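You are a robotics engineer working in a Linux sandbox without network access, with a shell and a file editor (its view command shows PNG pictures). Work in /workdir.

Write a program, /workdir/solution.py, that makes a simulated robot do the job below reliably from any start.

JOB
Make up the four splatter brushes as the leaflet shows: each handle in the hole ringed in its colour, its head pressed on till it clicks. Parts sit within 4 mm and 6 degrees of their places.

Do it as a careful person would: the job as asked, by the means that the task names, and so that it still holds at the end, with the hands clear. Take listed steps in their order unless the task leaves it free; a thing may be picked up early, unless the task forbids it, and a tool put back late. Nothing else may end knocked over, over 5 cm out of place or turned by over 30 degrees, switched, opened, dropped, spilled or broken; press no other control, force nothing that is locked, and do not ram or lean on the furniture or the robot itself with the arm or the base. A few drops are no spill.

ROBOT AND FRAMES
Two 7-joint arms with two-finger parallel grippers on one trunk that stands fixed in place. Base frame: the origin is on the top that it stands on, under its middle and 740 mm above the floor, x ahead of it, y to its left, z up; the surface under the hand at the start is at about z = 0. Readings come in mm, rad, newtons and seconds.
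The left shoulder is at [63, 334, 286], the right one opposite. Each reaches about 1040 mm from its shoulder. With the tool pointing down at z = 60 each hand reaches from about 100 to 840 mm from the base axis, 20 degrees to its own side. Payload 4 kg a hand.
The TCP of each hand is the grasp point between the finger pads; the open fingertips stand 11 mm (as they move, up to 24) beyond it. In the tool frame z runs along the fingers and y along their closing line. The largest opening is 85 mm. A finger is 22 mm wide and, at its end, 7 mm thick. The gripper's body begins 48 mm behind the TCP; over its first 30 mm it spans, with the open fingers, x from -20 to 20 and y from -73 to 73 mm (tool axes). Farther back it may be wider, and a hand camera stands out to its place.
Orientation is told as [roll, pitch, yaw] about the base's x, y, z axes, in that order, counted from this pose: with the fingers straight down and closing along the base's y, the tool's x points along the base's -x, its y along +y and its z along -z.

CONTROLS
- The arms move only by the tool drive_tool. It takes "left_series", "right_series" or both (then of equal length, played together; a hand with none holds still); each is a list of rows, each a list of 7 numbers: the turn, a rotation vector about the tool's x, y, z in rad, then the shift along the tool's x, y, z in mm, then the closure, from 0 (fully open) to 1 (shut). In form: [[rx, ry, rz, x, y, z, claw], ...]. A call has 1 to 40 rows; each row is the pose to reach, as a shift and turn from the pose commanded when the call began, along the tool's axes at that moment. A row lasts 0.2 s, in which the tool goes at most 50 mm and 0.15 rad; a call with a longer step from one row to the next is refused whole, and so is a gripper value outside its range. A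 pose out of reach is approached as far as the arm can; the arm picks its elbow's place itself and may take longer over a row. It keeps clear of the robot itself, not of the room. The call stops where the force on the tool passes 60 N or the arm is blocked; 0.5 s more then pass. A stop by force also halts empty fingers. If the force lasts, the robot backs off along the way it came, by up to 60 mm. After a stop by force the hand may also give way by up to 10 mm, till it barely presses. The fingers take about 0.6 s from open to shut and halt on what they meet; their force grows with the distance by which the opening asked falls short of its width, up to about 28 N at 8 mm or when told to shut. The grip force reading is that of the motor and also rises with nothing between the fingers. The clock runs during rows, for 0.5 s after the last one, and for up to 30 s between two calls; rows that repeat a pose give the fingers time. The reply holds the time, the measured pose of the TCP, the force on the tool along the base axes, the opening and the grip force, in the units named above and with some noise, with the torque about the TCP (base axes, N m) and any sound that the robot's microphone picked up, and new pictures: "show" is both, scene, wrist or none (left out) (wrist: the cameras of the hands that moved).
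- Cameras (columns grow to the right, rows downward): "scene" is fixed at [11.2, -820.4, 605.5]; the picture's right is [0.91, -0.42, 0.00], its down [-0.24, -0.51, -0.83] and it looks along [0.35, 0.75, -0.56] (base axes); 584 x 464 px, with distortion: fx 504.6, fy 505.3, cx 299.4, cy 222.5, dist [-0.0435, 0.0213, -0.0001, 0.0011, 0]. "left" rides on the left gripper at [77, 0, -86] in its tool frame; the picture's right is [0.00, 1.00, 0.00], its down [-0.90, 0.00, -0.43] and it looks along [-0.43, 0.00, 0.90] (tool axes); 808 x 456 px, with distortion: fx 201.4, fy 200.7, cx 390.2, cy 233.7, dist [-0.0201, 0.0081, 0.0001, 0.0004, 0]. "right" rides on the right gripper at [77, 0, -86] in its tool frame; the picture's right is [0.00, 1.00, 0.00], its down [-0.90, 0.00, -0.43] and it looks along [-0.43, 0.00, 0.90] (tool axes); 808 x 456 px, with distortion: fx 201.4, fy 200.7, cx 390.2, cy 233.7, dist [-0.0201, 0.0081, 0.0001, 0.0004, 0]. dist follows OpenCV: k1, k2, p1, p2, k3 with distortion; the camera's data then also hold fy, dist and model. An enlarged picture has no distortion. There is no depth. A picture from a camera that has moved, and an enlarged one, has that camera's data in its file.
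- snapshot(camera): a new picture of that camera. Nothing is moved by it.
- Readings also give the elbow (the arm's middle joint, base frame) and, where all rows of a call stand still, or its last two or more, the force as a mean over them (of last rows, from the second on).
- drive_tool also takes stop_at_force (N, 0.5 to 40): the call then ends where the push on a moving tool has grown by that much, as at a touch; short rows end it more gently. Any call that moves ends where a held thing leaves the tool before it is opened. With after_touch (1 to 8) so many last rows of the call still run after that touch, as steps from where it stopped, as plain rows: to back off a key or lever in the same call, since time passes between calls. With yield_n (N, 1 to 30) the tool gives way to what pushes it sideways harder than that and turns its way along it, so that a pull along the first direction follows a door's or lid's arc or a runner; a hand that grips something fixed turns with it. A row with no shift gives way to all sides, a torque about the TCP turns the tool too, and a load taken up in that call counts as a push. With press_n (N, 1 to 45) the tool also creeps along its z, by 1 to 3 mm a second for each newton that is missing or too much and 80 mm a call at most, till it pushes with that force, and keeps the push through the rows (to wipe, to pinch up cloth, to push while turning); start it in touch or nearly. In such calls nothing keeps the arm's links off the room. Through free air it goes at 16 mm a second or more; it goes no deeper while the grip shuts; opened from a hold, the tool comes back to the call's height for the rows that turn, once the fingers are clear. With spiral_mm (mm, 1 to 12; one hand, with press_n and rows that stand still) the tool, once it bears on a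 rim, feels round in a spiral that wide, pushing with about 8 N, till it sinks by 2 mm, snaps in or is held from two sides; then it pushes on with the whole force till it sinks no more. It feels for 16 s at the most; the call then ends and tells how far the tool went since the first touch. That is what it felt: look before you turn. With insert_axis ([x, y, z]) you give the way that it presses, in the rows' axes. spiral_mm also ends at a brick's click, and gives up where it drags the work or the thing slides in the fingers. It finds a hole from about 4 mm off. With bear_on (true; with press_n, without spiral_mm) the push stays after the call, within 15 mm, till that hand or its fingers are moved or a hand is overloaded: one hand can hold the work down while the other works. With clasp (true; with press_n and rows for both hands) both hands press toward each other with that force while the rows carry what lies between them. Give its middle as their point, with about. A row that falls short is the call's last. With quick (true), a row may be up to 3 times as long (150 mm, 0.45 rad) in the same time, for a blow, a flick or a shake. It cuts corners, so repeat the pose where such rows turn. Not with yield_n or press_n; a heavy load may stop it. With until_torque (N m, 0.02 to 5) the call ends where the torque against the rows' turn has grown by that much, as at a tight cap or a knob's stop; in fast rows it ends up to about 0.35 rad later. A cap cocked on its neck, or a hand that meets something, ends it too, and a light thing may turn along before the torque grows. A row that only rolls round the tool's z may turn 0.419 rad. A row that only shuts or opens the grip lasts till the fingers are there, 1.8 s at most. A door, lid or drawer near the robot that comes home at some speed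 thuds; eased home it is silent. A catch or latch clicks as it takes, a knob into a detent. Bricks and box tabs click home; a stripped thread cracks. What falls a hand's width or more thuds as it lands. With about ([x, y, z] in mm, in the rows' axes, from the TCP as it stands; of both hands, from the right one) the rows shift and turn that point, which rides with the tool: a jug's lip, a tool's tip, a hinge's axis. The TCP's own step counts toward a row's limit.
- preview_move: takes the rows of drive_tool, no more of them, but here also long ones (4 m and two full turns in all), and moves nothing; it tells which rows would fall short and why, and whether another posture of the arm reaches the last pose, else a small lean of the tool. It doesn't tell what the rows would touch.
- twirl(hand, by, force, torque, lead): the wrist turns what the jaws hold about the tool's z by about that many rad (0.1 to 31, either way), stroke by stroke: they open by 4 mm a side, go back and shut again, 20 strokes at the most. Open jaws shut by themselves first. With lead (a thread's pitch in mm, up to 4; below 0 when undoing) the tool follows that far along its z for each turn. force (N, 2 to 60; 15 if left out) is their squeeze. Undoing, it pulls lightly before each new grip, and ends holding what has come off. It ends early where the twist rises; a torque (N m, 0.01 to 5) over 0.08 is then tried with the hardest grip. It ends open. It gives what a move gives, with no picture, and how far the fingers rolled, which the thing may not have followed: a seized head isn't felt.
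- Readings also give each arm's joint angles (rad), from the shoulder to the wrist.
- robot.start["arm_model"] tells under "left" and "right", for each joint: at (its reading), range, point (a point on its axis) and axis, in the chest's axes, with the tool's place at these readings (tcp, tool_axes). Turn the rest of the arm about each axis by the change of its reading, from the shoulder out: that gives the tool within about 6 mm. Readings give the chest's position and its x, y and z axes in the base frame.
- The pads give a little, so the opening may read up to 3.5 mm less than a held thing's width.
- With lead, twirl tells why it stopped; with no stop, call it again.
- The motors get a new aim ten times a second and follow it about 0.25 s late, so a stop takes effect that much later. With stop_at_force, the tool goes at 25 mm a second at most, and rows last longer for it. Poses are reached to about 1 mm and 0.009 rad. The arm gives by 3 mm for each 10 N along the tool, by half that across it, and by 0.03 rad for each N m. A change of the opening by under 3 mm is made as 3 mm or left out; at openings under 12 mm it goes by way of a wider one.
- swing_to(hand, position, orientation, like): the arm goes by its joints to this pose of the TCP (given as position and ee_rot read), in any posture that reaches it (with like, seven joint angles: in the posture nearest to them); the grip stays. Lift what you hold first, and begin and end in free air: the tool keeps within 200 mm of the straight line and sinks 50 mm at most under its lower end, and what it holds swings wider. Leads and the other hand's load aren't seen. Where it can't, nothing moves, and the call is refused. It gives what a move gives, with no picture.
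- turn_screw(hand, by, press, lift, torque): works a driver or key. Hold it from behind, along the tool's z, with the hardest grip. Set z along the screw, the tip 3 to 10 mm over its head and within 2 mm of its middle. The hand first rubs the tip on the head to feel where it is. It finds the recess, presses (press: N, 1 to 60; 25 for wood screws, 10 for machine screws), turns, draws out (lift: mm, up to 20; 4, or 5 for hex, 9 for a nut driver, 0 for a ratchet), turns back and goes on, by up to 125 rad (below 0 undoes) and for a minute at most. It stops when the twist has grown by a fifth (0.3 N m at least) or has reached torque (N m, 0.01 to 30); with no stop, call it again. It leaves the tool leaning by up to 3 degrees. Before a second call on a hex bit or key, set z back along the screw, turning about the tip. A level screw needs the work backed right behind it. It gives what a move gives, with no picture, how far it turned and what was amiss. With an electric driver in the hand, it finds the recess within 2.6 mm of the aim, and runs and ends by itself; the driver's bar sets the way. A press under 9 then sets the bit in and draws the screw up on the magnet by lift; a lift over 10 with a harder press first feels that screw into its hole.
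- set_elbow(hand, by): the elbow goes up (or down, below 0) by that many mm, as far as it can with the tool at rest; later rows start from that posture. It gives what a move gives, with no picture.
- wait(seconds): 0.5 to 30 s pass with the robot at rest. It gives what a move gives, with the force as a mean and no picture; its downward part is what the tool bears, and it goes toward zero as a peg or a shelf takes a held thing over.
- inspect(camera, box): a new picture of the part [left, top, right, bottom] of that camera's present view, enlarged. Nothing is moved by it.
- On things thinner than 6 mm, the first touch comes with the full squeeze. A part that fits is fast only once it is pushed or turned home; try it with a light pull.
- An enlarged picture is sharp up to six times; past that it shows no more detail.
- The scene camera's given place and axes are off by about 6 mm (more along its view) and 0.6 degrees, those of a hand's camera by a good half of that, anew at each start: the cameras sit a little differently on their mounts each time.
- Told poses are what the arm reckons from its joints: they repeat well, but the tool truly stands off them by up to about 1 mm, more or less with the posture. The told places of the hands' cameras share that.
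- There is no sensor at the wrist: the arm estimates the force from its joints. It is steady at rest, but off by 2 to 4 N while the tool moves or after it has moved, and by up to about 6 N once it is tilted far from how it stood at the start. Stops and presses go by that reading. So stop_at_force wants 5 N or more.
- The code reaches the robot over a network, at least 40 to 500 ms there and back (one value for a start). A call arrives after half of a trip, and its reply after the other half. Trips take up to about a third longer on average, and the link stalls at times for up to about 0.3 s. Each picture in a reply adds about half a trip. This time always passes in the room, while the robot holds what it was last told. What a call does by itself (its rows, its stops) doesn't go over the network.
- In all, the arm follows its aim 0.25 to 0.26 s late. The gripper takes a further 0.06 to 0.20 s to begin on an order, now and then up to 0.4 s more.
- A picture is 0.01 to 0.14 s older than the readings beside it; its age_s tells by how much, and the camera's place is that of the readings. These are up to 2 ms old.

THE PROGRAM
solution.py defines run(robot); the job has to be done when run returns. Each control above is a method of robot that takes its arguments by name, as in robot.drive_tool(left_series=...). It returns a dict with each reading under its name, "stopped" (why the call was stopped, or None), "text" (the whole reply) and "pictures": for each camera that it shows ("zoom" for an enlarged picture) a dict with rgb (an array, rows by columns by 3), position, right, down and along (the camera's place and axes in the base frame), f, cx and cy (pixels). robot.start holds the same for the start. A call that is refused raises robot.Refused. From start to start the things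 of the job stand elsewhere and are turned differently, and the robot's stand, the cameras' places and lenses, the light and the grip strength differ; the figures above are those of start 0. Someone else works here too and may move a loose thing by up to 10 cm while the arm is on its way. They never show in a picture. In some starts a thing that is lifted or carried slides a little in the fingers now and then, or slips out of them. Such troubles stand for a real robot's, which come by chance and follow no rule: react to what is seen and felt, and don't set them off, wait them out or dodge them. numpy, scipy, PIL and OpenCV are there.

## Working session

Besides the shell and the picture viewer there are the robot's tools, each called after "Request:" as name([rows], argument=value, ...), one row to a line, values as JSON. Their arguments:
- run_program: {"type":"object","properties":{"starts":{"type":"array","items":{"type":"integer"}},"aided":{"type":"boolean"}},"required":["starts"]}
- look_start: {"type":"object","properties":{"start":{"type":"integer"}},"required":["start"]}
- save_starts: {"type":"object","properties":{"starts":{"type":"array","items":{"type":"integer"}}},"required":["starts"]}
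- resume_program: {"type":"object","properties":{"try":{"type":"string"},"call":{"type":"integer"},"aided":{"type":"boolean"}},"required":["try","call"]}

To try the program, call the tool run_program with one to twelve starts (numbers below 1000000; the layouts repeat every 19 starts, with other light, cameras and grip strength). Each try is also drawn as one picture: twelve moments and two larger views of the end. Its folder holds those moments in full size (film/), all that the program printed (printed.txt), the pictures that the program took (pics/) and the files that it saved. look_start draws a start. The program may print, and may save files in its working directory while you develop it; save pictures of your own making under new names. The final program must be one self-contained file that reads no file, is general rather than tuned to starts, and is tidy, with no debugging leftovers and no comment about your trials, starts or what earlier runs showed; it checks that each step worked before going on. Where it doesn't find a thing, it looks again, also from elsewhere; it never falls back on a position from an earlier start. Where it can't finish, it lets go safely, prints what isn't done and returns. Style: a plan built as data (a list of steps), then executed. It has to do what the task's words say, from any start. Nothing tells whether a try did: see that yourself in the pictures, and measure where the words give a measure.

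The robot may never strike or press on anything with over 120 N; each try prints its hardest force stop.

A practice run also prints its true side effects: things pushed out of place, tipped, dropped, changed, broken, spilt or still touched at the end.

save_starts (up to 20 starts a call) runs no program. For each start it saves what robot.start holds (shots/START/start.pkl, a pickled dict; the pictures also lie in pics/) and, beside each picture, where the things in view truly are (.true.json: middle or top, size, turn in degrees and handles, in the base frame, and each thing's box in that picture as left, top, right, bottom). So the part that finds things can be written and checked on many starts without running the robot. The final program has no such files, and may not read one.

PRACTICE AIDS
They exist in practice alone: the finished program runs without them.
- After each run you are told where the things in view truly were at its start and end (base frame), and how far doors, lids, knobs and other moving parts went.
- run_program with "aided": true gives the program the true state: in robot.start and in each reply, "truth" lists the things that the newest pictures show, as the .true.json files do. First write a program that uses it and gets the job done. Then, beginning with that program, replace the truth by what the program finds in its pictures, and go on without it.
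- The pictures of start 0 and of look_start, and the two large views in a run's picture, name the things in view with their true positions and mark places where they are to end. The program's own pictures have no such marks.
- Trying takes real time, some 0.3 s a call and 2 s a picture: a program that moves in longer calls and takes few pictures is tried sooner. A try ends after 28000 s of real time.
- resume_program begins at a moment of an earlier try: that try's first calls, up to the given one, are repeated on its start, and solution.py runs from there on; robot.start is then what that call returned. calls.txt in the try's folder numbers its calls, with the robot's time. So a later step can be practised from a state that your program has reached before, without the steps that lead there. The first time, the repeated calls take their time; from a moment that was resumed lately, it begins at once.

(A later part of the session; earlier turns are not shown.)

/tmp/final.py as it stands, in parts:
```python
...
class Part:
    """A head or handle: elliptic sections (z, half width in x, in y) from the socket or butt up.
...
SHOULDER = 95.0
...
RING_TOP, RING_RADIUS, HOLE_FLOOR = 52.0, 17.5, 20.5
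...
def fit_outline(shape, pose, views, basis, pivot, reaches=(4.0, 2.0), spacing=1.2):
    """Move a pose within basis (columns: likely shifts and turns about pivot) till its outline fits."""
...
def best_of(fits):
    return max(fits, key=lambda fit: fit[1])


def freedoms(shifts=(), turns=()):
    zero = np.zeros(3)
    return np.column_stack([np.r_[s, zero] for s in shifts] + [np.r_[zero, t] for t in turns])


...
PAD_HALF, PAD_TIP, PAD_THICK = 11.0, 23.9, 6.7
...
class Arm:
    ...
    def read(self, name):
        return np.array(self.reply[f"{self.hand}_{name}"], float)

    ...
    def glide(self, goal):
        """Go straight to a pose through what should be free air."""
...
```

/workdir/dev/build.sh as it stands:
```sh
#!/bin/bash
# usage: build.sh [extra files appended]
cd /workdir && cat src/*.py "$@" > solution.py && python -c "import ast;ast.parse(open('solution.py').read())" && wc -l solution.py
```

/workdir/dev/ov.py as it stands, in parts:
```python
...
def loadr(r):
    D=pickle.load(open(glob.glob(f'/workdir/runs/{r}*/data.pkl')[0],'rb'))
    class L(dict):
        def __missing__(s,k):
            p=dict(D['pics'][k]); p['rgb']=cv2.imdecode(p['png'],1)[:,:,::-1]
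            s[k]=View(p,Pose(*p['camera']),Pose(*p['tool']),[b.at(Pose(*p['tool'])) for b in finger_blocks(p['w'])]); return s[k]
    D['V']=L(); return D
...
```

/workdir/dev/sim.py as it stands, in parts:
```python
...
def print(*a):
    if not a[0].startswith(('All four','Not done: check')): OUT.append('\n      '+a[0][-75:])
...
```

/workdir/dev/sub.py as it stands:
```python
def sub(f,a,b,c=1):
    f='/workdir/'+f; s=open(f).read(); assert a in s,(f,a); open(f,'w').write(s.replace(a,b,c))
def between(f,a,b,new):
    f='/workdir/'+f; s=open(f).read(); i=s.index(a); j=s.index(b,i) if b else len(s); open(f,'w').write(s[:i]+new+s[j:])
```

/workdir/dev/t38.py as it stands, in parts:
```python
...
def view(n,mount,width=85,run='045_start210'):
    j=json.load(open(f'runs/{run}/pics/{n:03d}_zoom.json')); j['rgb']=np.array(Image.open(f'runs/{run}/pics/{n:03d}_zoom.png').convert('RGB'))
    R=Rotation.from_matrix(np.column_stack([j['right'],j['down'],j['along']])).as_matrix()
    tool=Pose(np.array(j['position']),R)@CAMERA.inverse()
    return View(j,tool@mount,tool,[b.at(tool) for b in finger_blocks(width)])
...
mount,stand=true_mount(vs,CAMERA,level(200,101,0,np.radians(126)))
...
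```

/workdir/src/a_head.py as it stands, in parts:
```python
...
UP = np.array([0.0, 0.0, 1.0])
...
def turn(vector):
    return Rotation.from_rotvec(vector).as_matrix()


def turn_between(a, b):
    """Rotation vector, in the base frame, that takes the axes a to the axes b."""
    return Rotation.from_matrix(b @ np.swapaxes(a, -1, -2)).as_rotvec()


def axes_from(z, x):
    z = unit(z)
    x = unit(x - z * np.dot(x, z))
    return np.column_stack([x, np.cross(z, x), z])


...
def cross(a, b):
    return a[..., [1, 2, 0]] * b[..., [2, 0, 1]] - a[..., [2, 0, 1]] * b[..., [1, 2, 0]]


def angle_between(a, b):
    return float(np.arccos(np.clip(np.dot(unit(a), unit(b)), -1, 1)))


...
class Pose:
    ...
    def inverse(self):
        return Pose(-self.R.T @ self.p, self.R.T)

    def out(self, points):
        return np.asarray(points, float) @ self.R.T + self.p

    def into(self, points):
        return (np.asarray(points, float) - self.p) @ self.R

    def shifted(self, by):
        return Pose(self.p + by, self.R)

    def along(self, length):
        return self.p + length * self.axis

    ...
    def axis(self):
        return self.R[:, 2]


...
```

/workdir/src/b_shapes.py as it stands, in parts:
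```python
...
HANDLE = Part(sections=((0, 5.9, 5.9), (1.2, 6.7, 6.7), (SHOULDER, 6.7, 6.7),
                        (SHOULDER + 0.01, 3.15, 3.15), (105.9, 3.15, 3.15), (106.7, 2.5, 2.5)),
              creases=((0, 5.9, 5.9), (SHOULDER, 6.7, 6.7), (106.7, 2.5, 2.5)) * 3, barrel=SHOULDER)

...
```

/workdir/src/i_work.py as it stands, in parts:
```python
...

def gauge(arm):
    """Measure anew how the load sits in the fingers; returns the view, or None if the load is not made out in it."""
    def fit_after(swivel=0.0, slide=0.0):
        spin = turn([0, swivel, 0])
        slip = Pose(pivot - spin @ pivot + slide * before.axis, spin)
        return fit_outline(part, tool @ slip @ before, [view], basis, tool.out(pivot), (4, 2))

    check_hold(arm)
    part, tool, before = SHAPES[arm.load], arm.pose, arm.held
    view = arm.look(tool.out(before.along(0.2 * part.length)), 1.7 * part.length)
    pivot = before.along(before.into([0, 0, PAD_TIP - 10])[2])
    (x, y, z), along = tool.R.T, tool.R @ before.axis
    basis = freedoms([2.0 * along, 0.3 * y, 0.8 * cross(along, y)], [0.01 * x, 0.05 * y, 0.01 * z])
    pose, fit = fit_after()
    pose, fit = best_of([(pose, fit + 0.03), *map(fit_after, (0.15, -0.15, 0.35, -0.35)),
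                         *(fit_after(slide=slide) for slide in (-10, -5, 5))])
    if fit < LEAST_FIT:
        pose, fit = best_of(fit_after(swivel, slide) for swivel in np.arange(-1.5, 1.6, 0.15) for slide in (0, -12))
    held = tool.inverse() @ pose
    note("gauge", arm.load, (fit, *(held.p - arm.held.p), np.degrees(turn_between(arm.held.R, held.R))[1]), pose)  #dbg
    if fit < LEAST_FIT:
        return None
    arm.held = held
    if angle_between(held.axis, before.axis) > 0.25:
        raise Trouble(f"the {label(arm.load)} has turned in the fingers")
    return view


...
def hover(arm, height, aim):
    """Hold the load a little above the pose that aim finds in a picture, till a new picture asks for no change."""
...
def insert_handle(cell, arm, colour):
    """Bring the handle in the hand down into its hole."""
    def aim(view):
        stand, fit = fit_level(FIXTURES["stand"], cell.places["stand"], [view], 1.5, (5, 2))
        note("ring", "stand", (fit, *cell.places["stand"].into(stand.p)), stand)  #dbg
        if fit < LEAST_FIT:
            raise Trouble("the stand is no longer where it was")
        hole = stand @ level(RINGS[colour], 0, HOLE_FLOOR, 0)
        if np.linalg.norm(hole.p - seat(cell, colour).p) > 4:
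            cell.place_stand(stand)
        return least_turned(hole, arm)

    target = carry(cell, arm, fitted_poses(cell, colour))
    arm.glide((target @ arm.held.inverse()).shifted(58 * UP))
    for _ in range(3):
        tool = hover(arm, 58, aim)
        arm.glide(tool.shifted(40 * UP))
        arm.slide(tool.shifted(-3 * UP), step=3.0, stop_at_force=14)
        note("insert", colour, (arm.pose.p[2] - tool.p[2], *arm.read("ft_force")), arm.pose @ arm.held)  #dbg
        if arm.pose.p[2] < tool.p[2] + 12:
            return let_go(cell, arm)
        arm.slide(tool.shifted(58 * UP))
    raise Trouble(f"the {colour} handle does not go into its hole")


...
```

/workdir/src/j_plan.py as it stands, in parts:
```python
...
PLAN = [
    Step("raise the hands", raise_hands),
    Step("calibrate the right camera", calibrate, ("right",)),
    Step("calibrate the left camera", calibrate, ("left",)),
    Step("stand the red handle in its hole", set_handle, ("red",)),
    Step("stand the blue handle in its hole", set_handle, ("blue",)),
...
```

```bash
cd /workdir && cat > dev/t43.py <<'P'
exec(open('/workdir/dev/t38.py').read().split('for n in (215')[0])
def handle(r):
    return Part(sections=((0, 5.9, 5.9), (1.2, 6.7, 6.7), (SHOULDER, 6.7, 6.7),
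                        (SHOULDER + 0.01, r, r), (105.9, r, r), (106.7, r-.65, r-.65)),
              creases=((0, 5.9, 5.9), (SHOULDER, 6.7, 6.7), (106.7, r-.65, r-.65)) * 3, barrel=SHOULDER)
for r,dep,sw in ((3.15,.8,.05),(3.5,2.5,.05),(3.5,2.5,.04)):
  before=None; print(r,dep,sw)
  for n in (215,217,221,225,245,249,253):
    v=view(n,mount,13.7); tool=v.tool
    if before is None: before=tool.inverse()@Pose(stand.out([90,0,HOLE_FLOOR])+58*UP,axes_from(UP,tool.R[:,1]))
    pivot=before.along(before.into([0,0,PAD_TIP-10])[2])
    (x,y,z),along=tool.R.T,tool.R@before.axis
    basis=freedoms([2.0*along,0.3*y,dep*cross(along,y)],[0.01*x,sw*y,0.01*z])
    def fa(s=0,slide=0):
        spin=turn([0,s,0]); slip=Pose(pivot-spin@pivot+slide*before.axis,spin)
        return fit_outline(handle(r),tool@slip@before,[v],basis,tool.out(pivot),(4,2))
    p,f=fa(); p,f=best_of([(p,f+.03),*map(fa,(.15,-.15,.35,-.35)),*(fa(slide=s) for s in(-10,-5,5))])
    before=tool.inverse()@p
    print('  ',n,'slant %.1f'%np.degrees(angle_between(-tool.axis,UP)),'fit %.2f'%f,'tilt %.1f'%np.degrees(turn_between(axes_from(UP,p.R[:,0]),p.R)@y),'butt',p.p,'centre',p.along(53.35))
P
python dev/t43.py
```

```text
[ 74.43  -0.4  -89.27] [ 0.29 -0.18  0.03] [199.88 100.42  -0.03] 125.64245609475446 [147.43 173.56  -0.03]
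3.15 0.8 0.05
   215 slant 52.0 fit 0.58 tilt -3.1 butt [143.87 173.06  77.98] centre [146.79 173.35 131.24]
   217 slant 48.6 fit 0.60 tilt 0.2 butt [146.97 174.23  77.96] centre [147.   173.51 131.3 ]
   221 slant 48.3 fit 0.63 tilt 1.5 butt [148.81 173.51  79.1 ] centre [147.55 172.81 132.43]
   225 slant 49.7 fit 0.60 tilt 0.4 butt [148.4  173.54  78.74] centre [148.13 173.24 132.08]
   245 slant 51.0 fit 0.63 tilt -0.3 butt [147.56 174.46  78.03] centre [148.17 173.34 131.37]
   249 slant 51.2 fit 0.62 tilt -0.3 butt [147.86 172.45  77.99] centre [148.23 172.17 131.34]
   253 slant 52.3 fit 0.60 tilt -0.8 butt [146.53 172.97  78.04] centre [147.57 172.14 131.38]
3.5 2.5 0.05
   215 slant 52.0 fit 0.58 tilt -0.1 butt [145.28 173.34  78.45] centre [145.41 173.23 131.8 ]
   217 slant 48.6 fit 0.60 tilt 3.2 butt [148.42 174.48  78.52] centre [145.56 173.48 131.79]
   221 slant 48.3 fit 0.62 tilt -0.7 butt [147.79 172.99  78.69] centre [148.3  173.59 132.04]
   225 slant 49.7 fit 0.68 tilt -0.7 butt [147.84 173.13  78.49] centre [148.29 173.94 131.83]
   245 slant 51.0 fit 0.69 tilt -1.3 butt [147.08 174.06  77.83] centre [148.29 174.08 131.17]
   249 slant 51.2 fit 0.68 tilt 0.2 butt [148.05 172.19  78.01] centre [147.73 172.78 131.36]
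   253 slant 52.3 fit 0.66 tilt 0.5 butt [147.24 172.82  78.24] centre [146.78 172.66 131.59]
3.5 2.5 0.04
   215 slant 52.0 fit 0.58 tilt 0.1 butt [145.38 173.38  78.49] centre [145.34 173.19 131.84]
   217 slant 48.6 fit 0.59 tilt 3.7 butt [148.65 174.56  78.63] centre [145.39 173.4  131.87]
   221 slant 48.3 fit 0.62 tilt 4.4 butt [150.34 173.75  79.69] centre [146.27 172.95 132.88]
   225 slant 49.7 fit 0.63 tilt 3.1 butt [149.8  173.72  79.23] centre [146.89 173.5  132.5 ]
   245 slant 51.0 fit 0.66 tilt 1.7 butt [148.64 174.51  78.38] centre [147.24 173.72 131.71]
   249 slant 51.2 fit 0.67 tilt 2.1 butt [149.16 172.51  78.41] centre [147.13 172.58 131.72]
   253 slant 52.3 fit 0.66 tilt 1.7 butt [147.94 173.04  78.48] centre [146.46 172.55 131.81]
```

```bash
cd /workdir && cp -r src old/src_v1 && python - <<'P'
exec(open('/workdir/dev/sub.py').read())
f='src/b_shapes.py'
sub(f,"""(SHOULDER + 0.01, 3.15, 3.15), (105.9, 3.15, 3.15), (106.7, 2.5, 2.5)),""","""(SHOULDER + 0.01, 3.5, 3.5), (105.9, 3.5, 3.5), (106.7, 2.8, 2.8)),""")
sub(f,"""(106.7, 2.5, 2.5)) * 3""","""(106.7, 2.8, 2.8)) * 3""")
f='src/i_work.py'
sub(f,'''def gauge(arm):
    """Measure anew how the load sits in the fingers; returns the view, or None if the load is not made out in it."""
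    def fit_after(swivel=0.0, slide=0.0):
        spin = turn([0, swivel, 0])
        slip = Pose(pivot - spin @ pivot + slide * before.axis, spin)
        return fit_outline(part, tool @ slip @ before, [view], basis, tool.out(pivot), (4, 2))
''','''def pinch_point(held):
    return held.along(held.into([0, 0, PAD_TIP - 10])[2])


def slipped(held, swivel, slide=0.0):
    """A pose in the hand once it has turned between the pads and slid along its axis."""
    pivot, spin = pinch_point(held), turn([0, swivel, 0])
    return Pose(pivot - spin @ pivot + slide * held.axis, spin) @ held


def gauge(arm):
    """Measure anew how the load sits in the fingers; returns the view, or None if the load is not made out in it."""
    def fit_after(swivel=0.0, slide=0.0):
        guess = tool @ slipped(before, swivel, slide)
        return fit_outline(part, guess, [view], basis, tool.out(pinch_point(before)), (4, 2))
''')
sub(f,'''    pivot = before.along(before.into([0, 0, PAD_TIP - 10])[2])
    (x, y, z), along = tool.R.T, tool.R @ before.axis
    basis = freedoms([2.0 * along, 0.3 * y, 0.8 * cross(along, y)], [0.01 * x, 0.05 * y, 0.01 * z])
''','''    (x, y, z), along = tool.R.T, tool.R @ before.axis
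    across, swing = (2.5, 0.04) if part is HANDLE else (0.8, 0.05)
    basis = freedoms([2.0 * along, 0.3 * y, across * cross(along, y)], [0.01 * x, swing * y, 0.01 * z])
''')
sub(f,'''    for _ in range(3):
        tool = hover(arm, 58, aim)
        arm.glide(tool.shifted(40 * UP))
''','''    # A swivel towards the camera hardly shows in a picture, so the later tries allow for one each way.
    for swivel in (0.0, 0.08, -0.11):
        goal = hover(arm, 58, aim) @ arm.held
        arm.held = slipped(arm.held, swivel)
        tool = goal @ arm.held.inverse()
        arm.glide(tool.shifted(40 * UP))
''')
P
diff -r old/src_v1 src; cat > dev/t44.py <<'P'
exec(open('/workdir/dev/t40.py').read().split('def job')[0])
out=[]
for d in sorted(glob.glob('/workdir/runs/0[34][4-8]*/data.pkl')):
    if d.split('/')[-2]<'036': continue
    D=loadr(d.split('/')[-2])
    for n in D['notes']:
        if n['tag']=='spigot':
            v=D['V'][n['pic']]; last=Pose(*n['pose']); T=D['pics'][n['pic']]['truth'].get(n['name'])
            last=last.shifted(-np.array(n['values'][1:4]))
            basis = freedoms(np.diag([1.5, 1.5, 0.2]), 0.008 * np.eye(3)[:2])
            r=[]
            for H in (handle(3.15),HANDLE):
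                p,f=fit_outline(H,last,[v],basis,last.along(15),(5,2)); r+=[f,*(v.tool.R.T@(p.along(107)-Pose(*n['pose']).along(107)))]
            out.append(r)
R=np.array(out); print(len(R)); print(R.mean(0)); print(R.std(0)); print(R.min(0)); print(R.max(0))
P
python dev/t44.py
```

```text
diff -r old/src_v1/b_shapes.py src/b_shapes.py
111,112c111,112
<                         (SHOULDER + 0.01, 3.15, 3.15), (105.9, 3.15, 3.15), (106.7, 2.5, 2.5)),
<               creases=((0, 5.9, 5.9), (SHOULDER, 6.7, 6.7), (106.7, 2.5, 2.5)) * 3, barrel=SHOULDER)
---
>                         (SHOULDER + 0.01, 3.5, 3.5), (105.9, 3.5, 3.5), (106.7, 2.8, 2.8)),
>               creases=((0, 5.9, 5.9), (SHOULDER, 6.7, 6.7), (106.7, 2.8, 2.8)) * 3, barrel=SHOULDER)
diff -r old/src_v1/i_work.py src/i_work.py
102a103,112
> def pinch_point(held):
>     return held.along(held.into([0, 0, PAD_TIP - 10])[2])
> 
> 
> def slipped(held, swivel, slide=0.0):
>     """A pose in the hand once it has turned between the pads and slid along its axis."""
>     pivot, spin = pinch_point(held), turn([0, swivel, 0])
>     return Pose(pivot - spin @ pivot + slide * held.axis, spin) @ held
> 
> 
106,108c116,117
<         spin = turn([0, swivel, 0])
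<         slip = Pose(pivot - spin @ pivot + slide * before.axis, spin)
<         return fit_outline(part, tool @ slip @ before, [view], basis, tool.out(pivot), (4, 2))
---
>         guess = tool @ slipped(before, swivel, slide)
>         return fit_outline(part, guess, [view], basis, tool.out(pinch_point(before)), (4, 2))
113d121
<     pivot = before.along(before.into([0, 0, PAD_TIP - 10])[2])
115c123,124
<     basis = freedoms([2.0 * along, 0.3 * y, 0.8 * cross(along, y)], [0.01 * x, 0.05 * y, 0.01 * z])
---
>     across, swing = (2.5, 0.04) if part is HANDLE else (0.8, 0.05)
>     basis = freedoms([2.0 * along, 0.3 * y, across * cross(along, y)], [0.01 * x, swing * y, 0.01 * z])
244,245c253,257
<     for _ in range(3):
<         tool = hover(arm, 58, aim)
---
>     # A swivel towards the camera hardly shows in a picture, so the later tries allow for one each way.
>     for swivel in (0.0, 0.08, -0.11):
>         goal = hover(arm, 58, aim) @ arm.held
>         arm.held = slipped(arm.held, swivel)
>         tool = goal @ arm.held.inverse()
72
[ 0.29  0.03  0.    0.    0.3  -0.01  0.02  0.  ]
[0.05 0.28 0.13 0.   0.05 0.36 0.15 0.01]
[ 0.07 -0.06 -0.69 -0.01  0.08 -1.11 -0.77 -0.02]
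[0.38 2.41 0.52 0.01 0.36 2.12 0.31 0.02]
```

```bash
cd /workdir && cat > dev/faults2.py <<'P'

_gauge = gauge
BIAS = {"red": 0.1, "blue": -0.1, "black": 0.13, "yellow": -0.13}
LASTB = {}
def gauge(arm):
    view = _gauge(arm)
    if arm.load in BIAS:
        arm.held = slipped(arm.held, BIAS[arm.load] * (0.6 if LASTB.get(arm.load) else 1))
        LASTB[arm.load] = 1
    return view
PLAN[:] = PLAN[:7]
P
bash dev/build.sh dev/trace.py dev/faults2.py
```

```text
1885 solution.py
```

Request:
run_program(starts=[210,70], aided=true)

```text
start 210: the program ran to its end; ended at 636 s after 238 calls; force stops 0; side effects: none; picture: runs/051_start210/film.png
truly, at the start (base frame, mm): brush stand middle [200.0, 101.0, 26.0], turned 126.0 degrees; red brush handle middle [292.0, 386.0, 25.0], turned 158.0 degrees; blue brush handle middle [196.0, 425.0, 25.0], turned 158.0 degrees; black brush handle middle [341.0, 367.0, 25.0], turned 158.0 degrees; yellow brush handle middle [244.0, 406.0, 25.0], turned 158.0 degrees; flat brush head middle [198.0, -88.0, 10.0], turned -152.0 degrees; stencil brush head middle [252.0, -232.0, 17.0], turned -57.0 degrees; fan brush head middle [200.0, -174.0, 13.0], turned -39.0 degrees; round brush head middle [414.0, -214.0, 7.0], turned -168.0 degrees; brush leaflet middle [549.0, 13.0, 133.0], turned -88.0 degrees; handle board middle [267.0, 396.0, 13.0], turned -112.0 degrees; brush head board middle [285.0, -182.0, 9.0], turned -98.0 degrees
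truly, at the end (base frame, mm): brush stand middle [200.0, 101.0, 26.0], turned 126.0 degrees; red brush handle middle [252.0, 28.0, 74.0], turned -128.0 degrees; blue brush handle middle [217.0, 77.0, 74.0], turned -18.0 degrees; black brush handle middle [182.0, 125.0, 74.0], turned -154.0 degrees; yellow brush handle middle [147.0, 174.0, 74.0], turned -149.0 degrees; flat brush head middle [198.0, -88.0, 10.0], turned -152.0 degrees; stencil brush head middle [252.0, -232.0, 17.0], turned -57.0 degrees; fan brush head middle [200.0, -174.0, 13.0], turned -39.0 degrees; round brush head middle [414.0, -214.0, 7.0], turned -168.0 degrees
[238] All four brushes are made up.
[238] END 238 calls 61 pics 636.1 s; cpu 55

start 70: the program ran to its end; ended at 632 s after 245 calls; force stops 0; side effects: none; picture: runs/051_start70/film.png
truly, at the start (base frame, mm): brush stand middle [300.0, -151.0, 26.0], turned 29.0 degrees; red brush handle middle [314.0, 161.0, 25.0], turned -179.0 degrees; blue brush handle middle [210.0, 160.0, 25.0], turned -179.0 degrees; black brush handle middle [366.0, 161.0, 25.0], turned -179.0 degrees; yellow brush handle middle [262.0, 160.0, 25.0], turned -179.0 degrees; flat brush head middle [376.0, -371.0, 7.0], turned -11.0 degrees; stencil brush head middle [290.0, -402.0, 17.0], turned -67.0 degrees; fan brush head middle [319.0, -350.0, 15.0], turned -29.0 degrees; round brush head middle [272.0, -299.0, 15.0], turned 60.0 degrees; brush leaflet middle [564.0, -67.0, 133.0], turned -89.0 degrees; brush head board middle [258.0, -354.0, 9.0], turned -93.0 degrees; handle board middle [288.0, 160.0, 13.0], turned -89.0 degrees
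truly, at the end (base frame, mm): brush stand middle [300.0, -151.0, 26.0], turned 29.0 degrees; red brush handle middle [220.0, -195.0, 74.0], turned -135.0 degrees; blue brush handle middle [274.0, -165.0, 74.0], turned -139.0 degrees; black brush handle middle [326.0, -136.0, 74.0], turned -140.0 degrees; yellow brush handle middle [379.0, -107.0, 74.0], turned -118.0 degrees; flat brush head middle [376.0, -371.0, 7.0], turned -11.0 degrees; stencil brush head middle [290.0, -402.0, 17.0], turned -67.0 degrees; fan brush head middle [319.0, -350.0, 15.0], turned -29.0 degrees; round brush head middle [272.0, -299.0, 15.0], turned 60.0 degrees
[245] All four brushes are made up.
[245] END 245 calls 63 pics 632.0 s; cpu 46
```

```bash
cd /workdir && grep -h -E "gauge|insert|Trouble" runs/051_start210/log.txt runs/051_start70/log.txt | cut -c1-190
```

```text
[62 p20 204s] gauge red [ 0.76  0.16 -0.32 -0.55  0.9 ] at [250.8  28.4 131.8] tilt 1.1 yaw -32.2 err [-1.2 -0.6  0.8] true tilt 1 yaw -128.0
[64 p21 206s] gauge red [ 0.66 -2.32  0.06  2.71 -3.17] at [250.4  28.  132.8] tilt 3.4 yaw -32.1 err [-1.6  0.   0.8] true tilt 6 yaw -127.0
[66 p21 210s] insert red [33.   4.3  0.9  1.6] at [251.7  28.2 106.5] tilt 0.0 yaw -32.2 err [-1.3  0.2  1.5] true tilt 7 yaw -127.0
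[68 p22 211s] gauge red [ 0.68 -0.59 -0.01  2.34 -3.42] at [251.7  28.5 130.6] tilt 3.4 yaw -32.2 err [-0.3  0.5  0.6] true tilt 7 yaw -128.0
[70 p22 216s] insert red [31.93  1.1  -0.1   0.3 ] at [250.9  28.3 106. ] tilt 0.5 yaw -32.5 err [-1.1  0.3  1. ] true tilt 12 yaw -128.0
[72 p23 217s] gauge red [ 0.66 -3.35  0.02  8.41 -9.38] at [250.5  27.4 131.2] tilt 9.4 yaw -32.1 err [-0.5 -0.6  0.2] true tilt 11 yaw -127.0
[74 p24 219s] gauge red [ 0.7  -1.05  0.03  1.73 -2.38] at [250.8  28.  131.5] tilt 2.3 yaw -31.9 err [-1.2 -0.   0.5] true tilt 5 yaw -127.0
[76 p24 225s] insert red [0.54 2.4  1.7  7.6 ] at [251.   28.   74.3] tilt 0.4 yaw -32.0 err [-1.  -0.   1.3] true tilt 0 yaw -127.0
[115 p32 333s] gauge blue [ 0.65 -2.65  0.13  2.71 -0.43] at [219.8  75.6 132.9] tilt 0.4 yaw 80.1 err [ 1.8 -1.4 -0.1] true tilt 0 yaw -15.0
[117 p33 335s] gauge blue [ 0.67  3.08 -0.   -2.64  2.92] at [216.3  77.6 131.7] tilt 2.6 yaw 79.6 err [ 1.3 -1.4 -2.3] true tilt 6 yaw -15.0
[119 p33 340s] insert blue [29.89  3.6  -0.8   0.6 ] at [217.6  77.2 103.9] tilt 0.6 yaw 79.3 err [ 0.6 -0.8 -1.1] true tilt 7 yaw -15.0
[121 p34 341s] gauge blue [ 0.62  3.83 -0.55 -5.45  8.05] at [218.3  76.5 132.5] tilt 8.2 yaw 79.3 err [ 2.3 -1.5 -0.5] true tilt 8 yaw -15.0
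[123 p35 342s] gauge blue [ 0.69  1.41  0.01 -1.25  1.69] at [217.4  77.3 130.9] tilt 1.6 yaw 78.9 err [ 2.4 -0.7 -1.1] true tilt 3 yaw -16.0
[125 p35 348s] insert blue [-0.88  2.5  -0.8   6.2 ] at [217.5  76.8  73. ] tilt 0.3 yaw 78.8 err [ 1.5 -1.2 -1. ] true tilt 2 yaw -17.0
[159 p43 447s] gauge black [ 0.65 -1.34 -0.56  1.9  -1.28] at [180.8 125.8 132.2] tilt 1.2 yaw -54.9 err [-1.2 -0.2  0.2] true tilt 0 yaw -152.0
[161 p44 449s] gauge black [ 0.59 -4.31 -0.01  8.07 -8.32] at [181.2 124.9 132.3] tilt 8.4 yaw -55.5 err [-0.8 -0.1  0.3] true tilt 6 yaw -153.0
[163 p45 451s] gauge black [ 0.65 -1.91  0.04  1.23 -0.69] at [180.6 124.9 133.9] tilt 0.7 yaw -55.7 err [-2.4 -1.1  0.9] true tilt 2 yaw -153.0
[165 p46 452s] gauge black [ 0.61 -2.4  -0.01  6.72 -7.87] at [181.9 125.2 131. ] tilt 8.1 yaw -56.1 err [-1.1  0.2 -0. ] true tilt 6 yaw -153.0
[168 p46 460s] insert black [-0.43  1.5   1.7   5.5 ] at [181.1 125.5  73.8] tilt 0.1 yaw -56.7 err [-0.9  0.5  0.8] true tilt 0 yaw -153.0
[207 p54 566s] gauge yellow [ 0.6  -2.78  0.4   2.51 -0.33] at [143.9 173.9 131.3] tilt 0.2 yaw -54.4 err [-2.1 -1.1 -0.7] true tilt 0 yaw -150.0
[209 p55 568s] gauge yellow [ 0.64  6.93  0.07 -4.72  7.03] at [149.  175.1 131.3] tilt 7.1 yaw -54.6 err [-1.  -0.9 -1.7] true tilt 7 yaw -150.0
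[211 p56 570s] gauge yellow [ 0.65  3.74 -0.04 -2.59  4.64] at [147.6 174.9 130.8] tilt 4.7 yaw -54.6 err [-2.4 -1.1 -2.2] true tilt 5 yaw -150.0
[213 p56 574s] insert yellow [29.88  0.1  -1.4   1.  ] at [146.6 174.4 103.4] tilt 0.4 yaw -54.5 err [-2.4 -1.6 -1.6] true tilt 6 yaw -149.0
[215 p57 575s] gauge yellow [ 0.69  3.92  0.17 -3.54  4.85] at [147.4 174.9 132.9] tilt 5.3 yaw -54.6 err [-2.6 -1.1 -1.1] true tilt 6 yaw -149.0
[217 p57 581s] insert yellow [-0.92 -1.4  -4.    4.9 ] at [146.6 174.5  72.8] tilt 0.1 yaw -54.6 err [-1.4 -1.5 -1.2] true tilt 3 yaw -148.0
[67 p20 196s] gauge red [ 0.83 -1.52 -0.13  1.56 -0.96] at [ 220.5 -195.2  131.7] tilt 1.0 yaw -39.0 err [-0.5 -0.2 -0.3] true tilt 0 yaw -134.0
[69 p21 198s] gauge red [ 0.77 -3.97 -0.04  5.88 -7.57] at [ 221.4 -194.3  130.8] tilt 7.4 yaw -39.0 err [-0.6 -0.3 -1.2] true tilt 5 yaw -134.0
[71 p22 199s] gauge red [ 0.8  -1.94  0.05  1.94 -1.36] at [ 221.2 -195.2  131.8] tilt 1.1 yaw -39.0 err [-0.8 -0.2 -0.2] true tilt 1 yaw -134.0
[73 p23 200s] gauge red [ 0.79 -2.73  0.01  4.34 -6.52] at [ 221.9 -193.5  131.5] tilt 6.3 yaw -39.0 err [-0.1  0.5 -1.5] true tilt 3 yaw -134.0
[76 p23 206s] insert red [-1.04 -1.5   2.6   5.4 ] at [ 220.9 -194.3   72.7] tilt 0.1 yaw -39.4 err [-0.1  0.7 -0.3] true tilt 0 yaw -134.0
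[116 p31 317s] gauge blue [ 0.8  -1.67  0.16  1.85 -1.12] at [ 272.4 -166.3  131.6] tilt 0.8 yaw -39.1 err [-0.6 -0.3 -0.4] true tilt 0 yaw -136.0
[118 p32 318s] gauge blue [ 0.74  4.35  0.01 -3.69  3.22] at [ 275.9 -162.5  132.6] tilt 3.5 yaw -39.3 err [ 0.9  1.5 -0.4] true tilt 7 yaw -136.0
[120 p33 320s] gauge blue [ 0.76  2.86  0.01 -2.35  2.59] at [ 274.7 -164.2  132. ] tilt 2.7 yaw -39.3 err [ 0.7  0.8 -1. ] true tilt 7 yaw -136.0
[122 p33 323s] insert blue [30.75 -1.    1.2   2.3 ] at [ 274.1 -165.3  104.4] tilt 0.5 yaw -39.4 err [ 0.1  0.7 -0.6] true tilt 9 yaw -136.0
[124 p34 324s] gauge blue [ 0.71  3.38 -0.27 -2.91  2.88] at [ 274.8 -163.7  131.9] tilt 3.1 yaw -39.7 err [ 1.8  2.3 -0.1] true tilt 9 yaw -137.0
[126 p34 330s] insert blue [ 0.05 -1.8   3.    6.4 ] at [ 274.3 -164.9   73.8] tilt 0.3 yaw -40.0 err [ 2.3  2.1 -1.2] true tilt 3 yaw -137.0
[164 p42 442s] gauge black [ 0.85 -1.29  0.11  1.38 -0.96] at [ 325.2 -137.7  131.3] tilt 1.0 yaw -38.7 err [-0.8 -0.7 -0.7] true tilt 0 yaw -138.0
[167 p43 444s] gauge black [ 0.83 -5.38 -0.01  6.08 -7.96] at [ 326.7 -137.2  131.8] tilt 7.8 yaw -38.7 err [-0.3 -0.2 -0.2] true tilt 6 yaw -138.0
[169 p44 445s] gauge black [ 0.8  -3.52  0.03  3.7  -6.14] at [ 327.5 -136.5  132.3] tilt 5.8 yaw -38.7 err [ 0.5  0.5 -0.7] true tilt 3 yaw -138.0
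[171 p44 449s] insert black [26.85 -0.2   1.8   1.  ] at [ 328.  -135.5  100.6] tilt 0.2 yaw -38.8 err [ 1.   0.5 -1.4] true tilt 2 yaw -139.0
[173 p45 450s] gauge black [ 0.84 -3.21 -0.12  2.97 -2.11] at [ 326.1 -137.8  132.7] tilt 1.9 yaw -38.8 err [-0.9 -0.8 -0.3] true tilt 1 yaw -139.0
[175 p46 452s] gauge black [ 0.81 -3.54  0.01  3.82 -6.48] at [ 327.5 -135.6  131.3] tilt 6.2 yaw -38.9 err [ 0.5  0.4 -0.7] true tilt 4 yaw -139.0
[177 p46 455s] insert black [30.58 -1.4   1.9   2.8 ] at [ 327.3 -136.6  104.3] tilt 0.2 yaw -39.3 err [ 1.3  1.4 -0.7] true tilt 7 yaw -139.0
[179 p47 456s] gauge black [ 0.83 -6.53 -0.17  7.04 -8.43] at [ 325.8 -138.3  131.3] tilt 8.1 yaw -39.1 err [-0.2 -0.3 -0.7] true tilt 6 yaw -139.0
[181 p48 458s] gauge black [ 0.78 -3.53 -0.    3.55 -6.28] at [ 327.2 -136.8  130.7] tilt 6.2 yaw -39.1 err [ 1.2  1.2 -1.3] true tilt 3 yaw -139.0
[183 p48 463s] insert black [-0.7 -3.9  0.2  6.1] at [ 326.2 -137.3   73. ] tilt 0.6 yaw -39.0 err [ 1.2  0.7 -1. ] true tilt 3 yaw -139.0
[219 p56 574s] gauge yellow [ 0.79 -1.36  0.03  2.21 -0.92] at [ 377.8 -109.2  130.8] tilt 0.9 yaw -16.4 err [-0.2 -1.2 -1.2] true tilt 0 yaw -117.0
[222 p57 576s] gauge yellow [ 0.7   5.72 -0.02 -4.96  4.09] at [ 378.2 -104.7  131.6] tilt 4.0 yaw -16.2 err [ 0.2  2.3 -0.4] true tilt 8 yaw -117.0
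[224 p57 580s] insert yellow [30.5  0.7 -0.7  2.3] at [ 378.9 -108.   104.1] tilt 0.3 yaw -16.4 err [-0.1  1.  -0.9] true tilt 11 yaw -117.0
[226 p58 581s] gauge yellow [ 0.7   5.66 -0.16 -4.73  8.35] at [ 378.4 -107.7  131.5] tilt 8.3 yaw -16.4 err [ 0.4  0.3 -0.5] true tilt 11 yaw -117.0
[228 p59 582s] gauge yellow [ 0.74  3.37  0.04 -2.9   3.13] at [ 379.2 -105.8  131. ] tilt 3.1 yaw -16.4 err [ 0.2  1.2 -1. ] true tilt 7 yaw -117.0
[230 p59 588s] insert yellow [-0.77 -1.2   0.5   4.3 ] at [ 378.4 -107.7   72.9] tilt 0.3 yaw -16.7 err [ 0.4  1.3 -1.1] true tilt 2 yaw -117.0
```

```bash
cd /workdir && bash dev/build.sh dev/trace.py
```

```text
1874 solution.py
```

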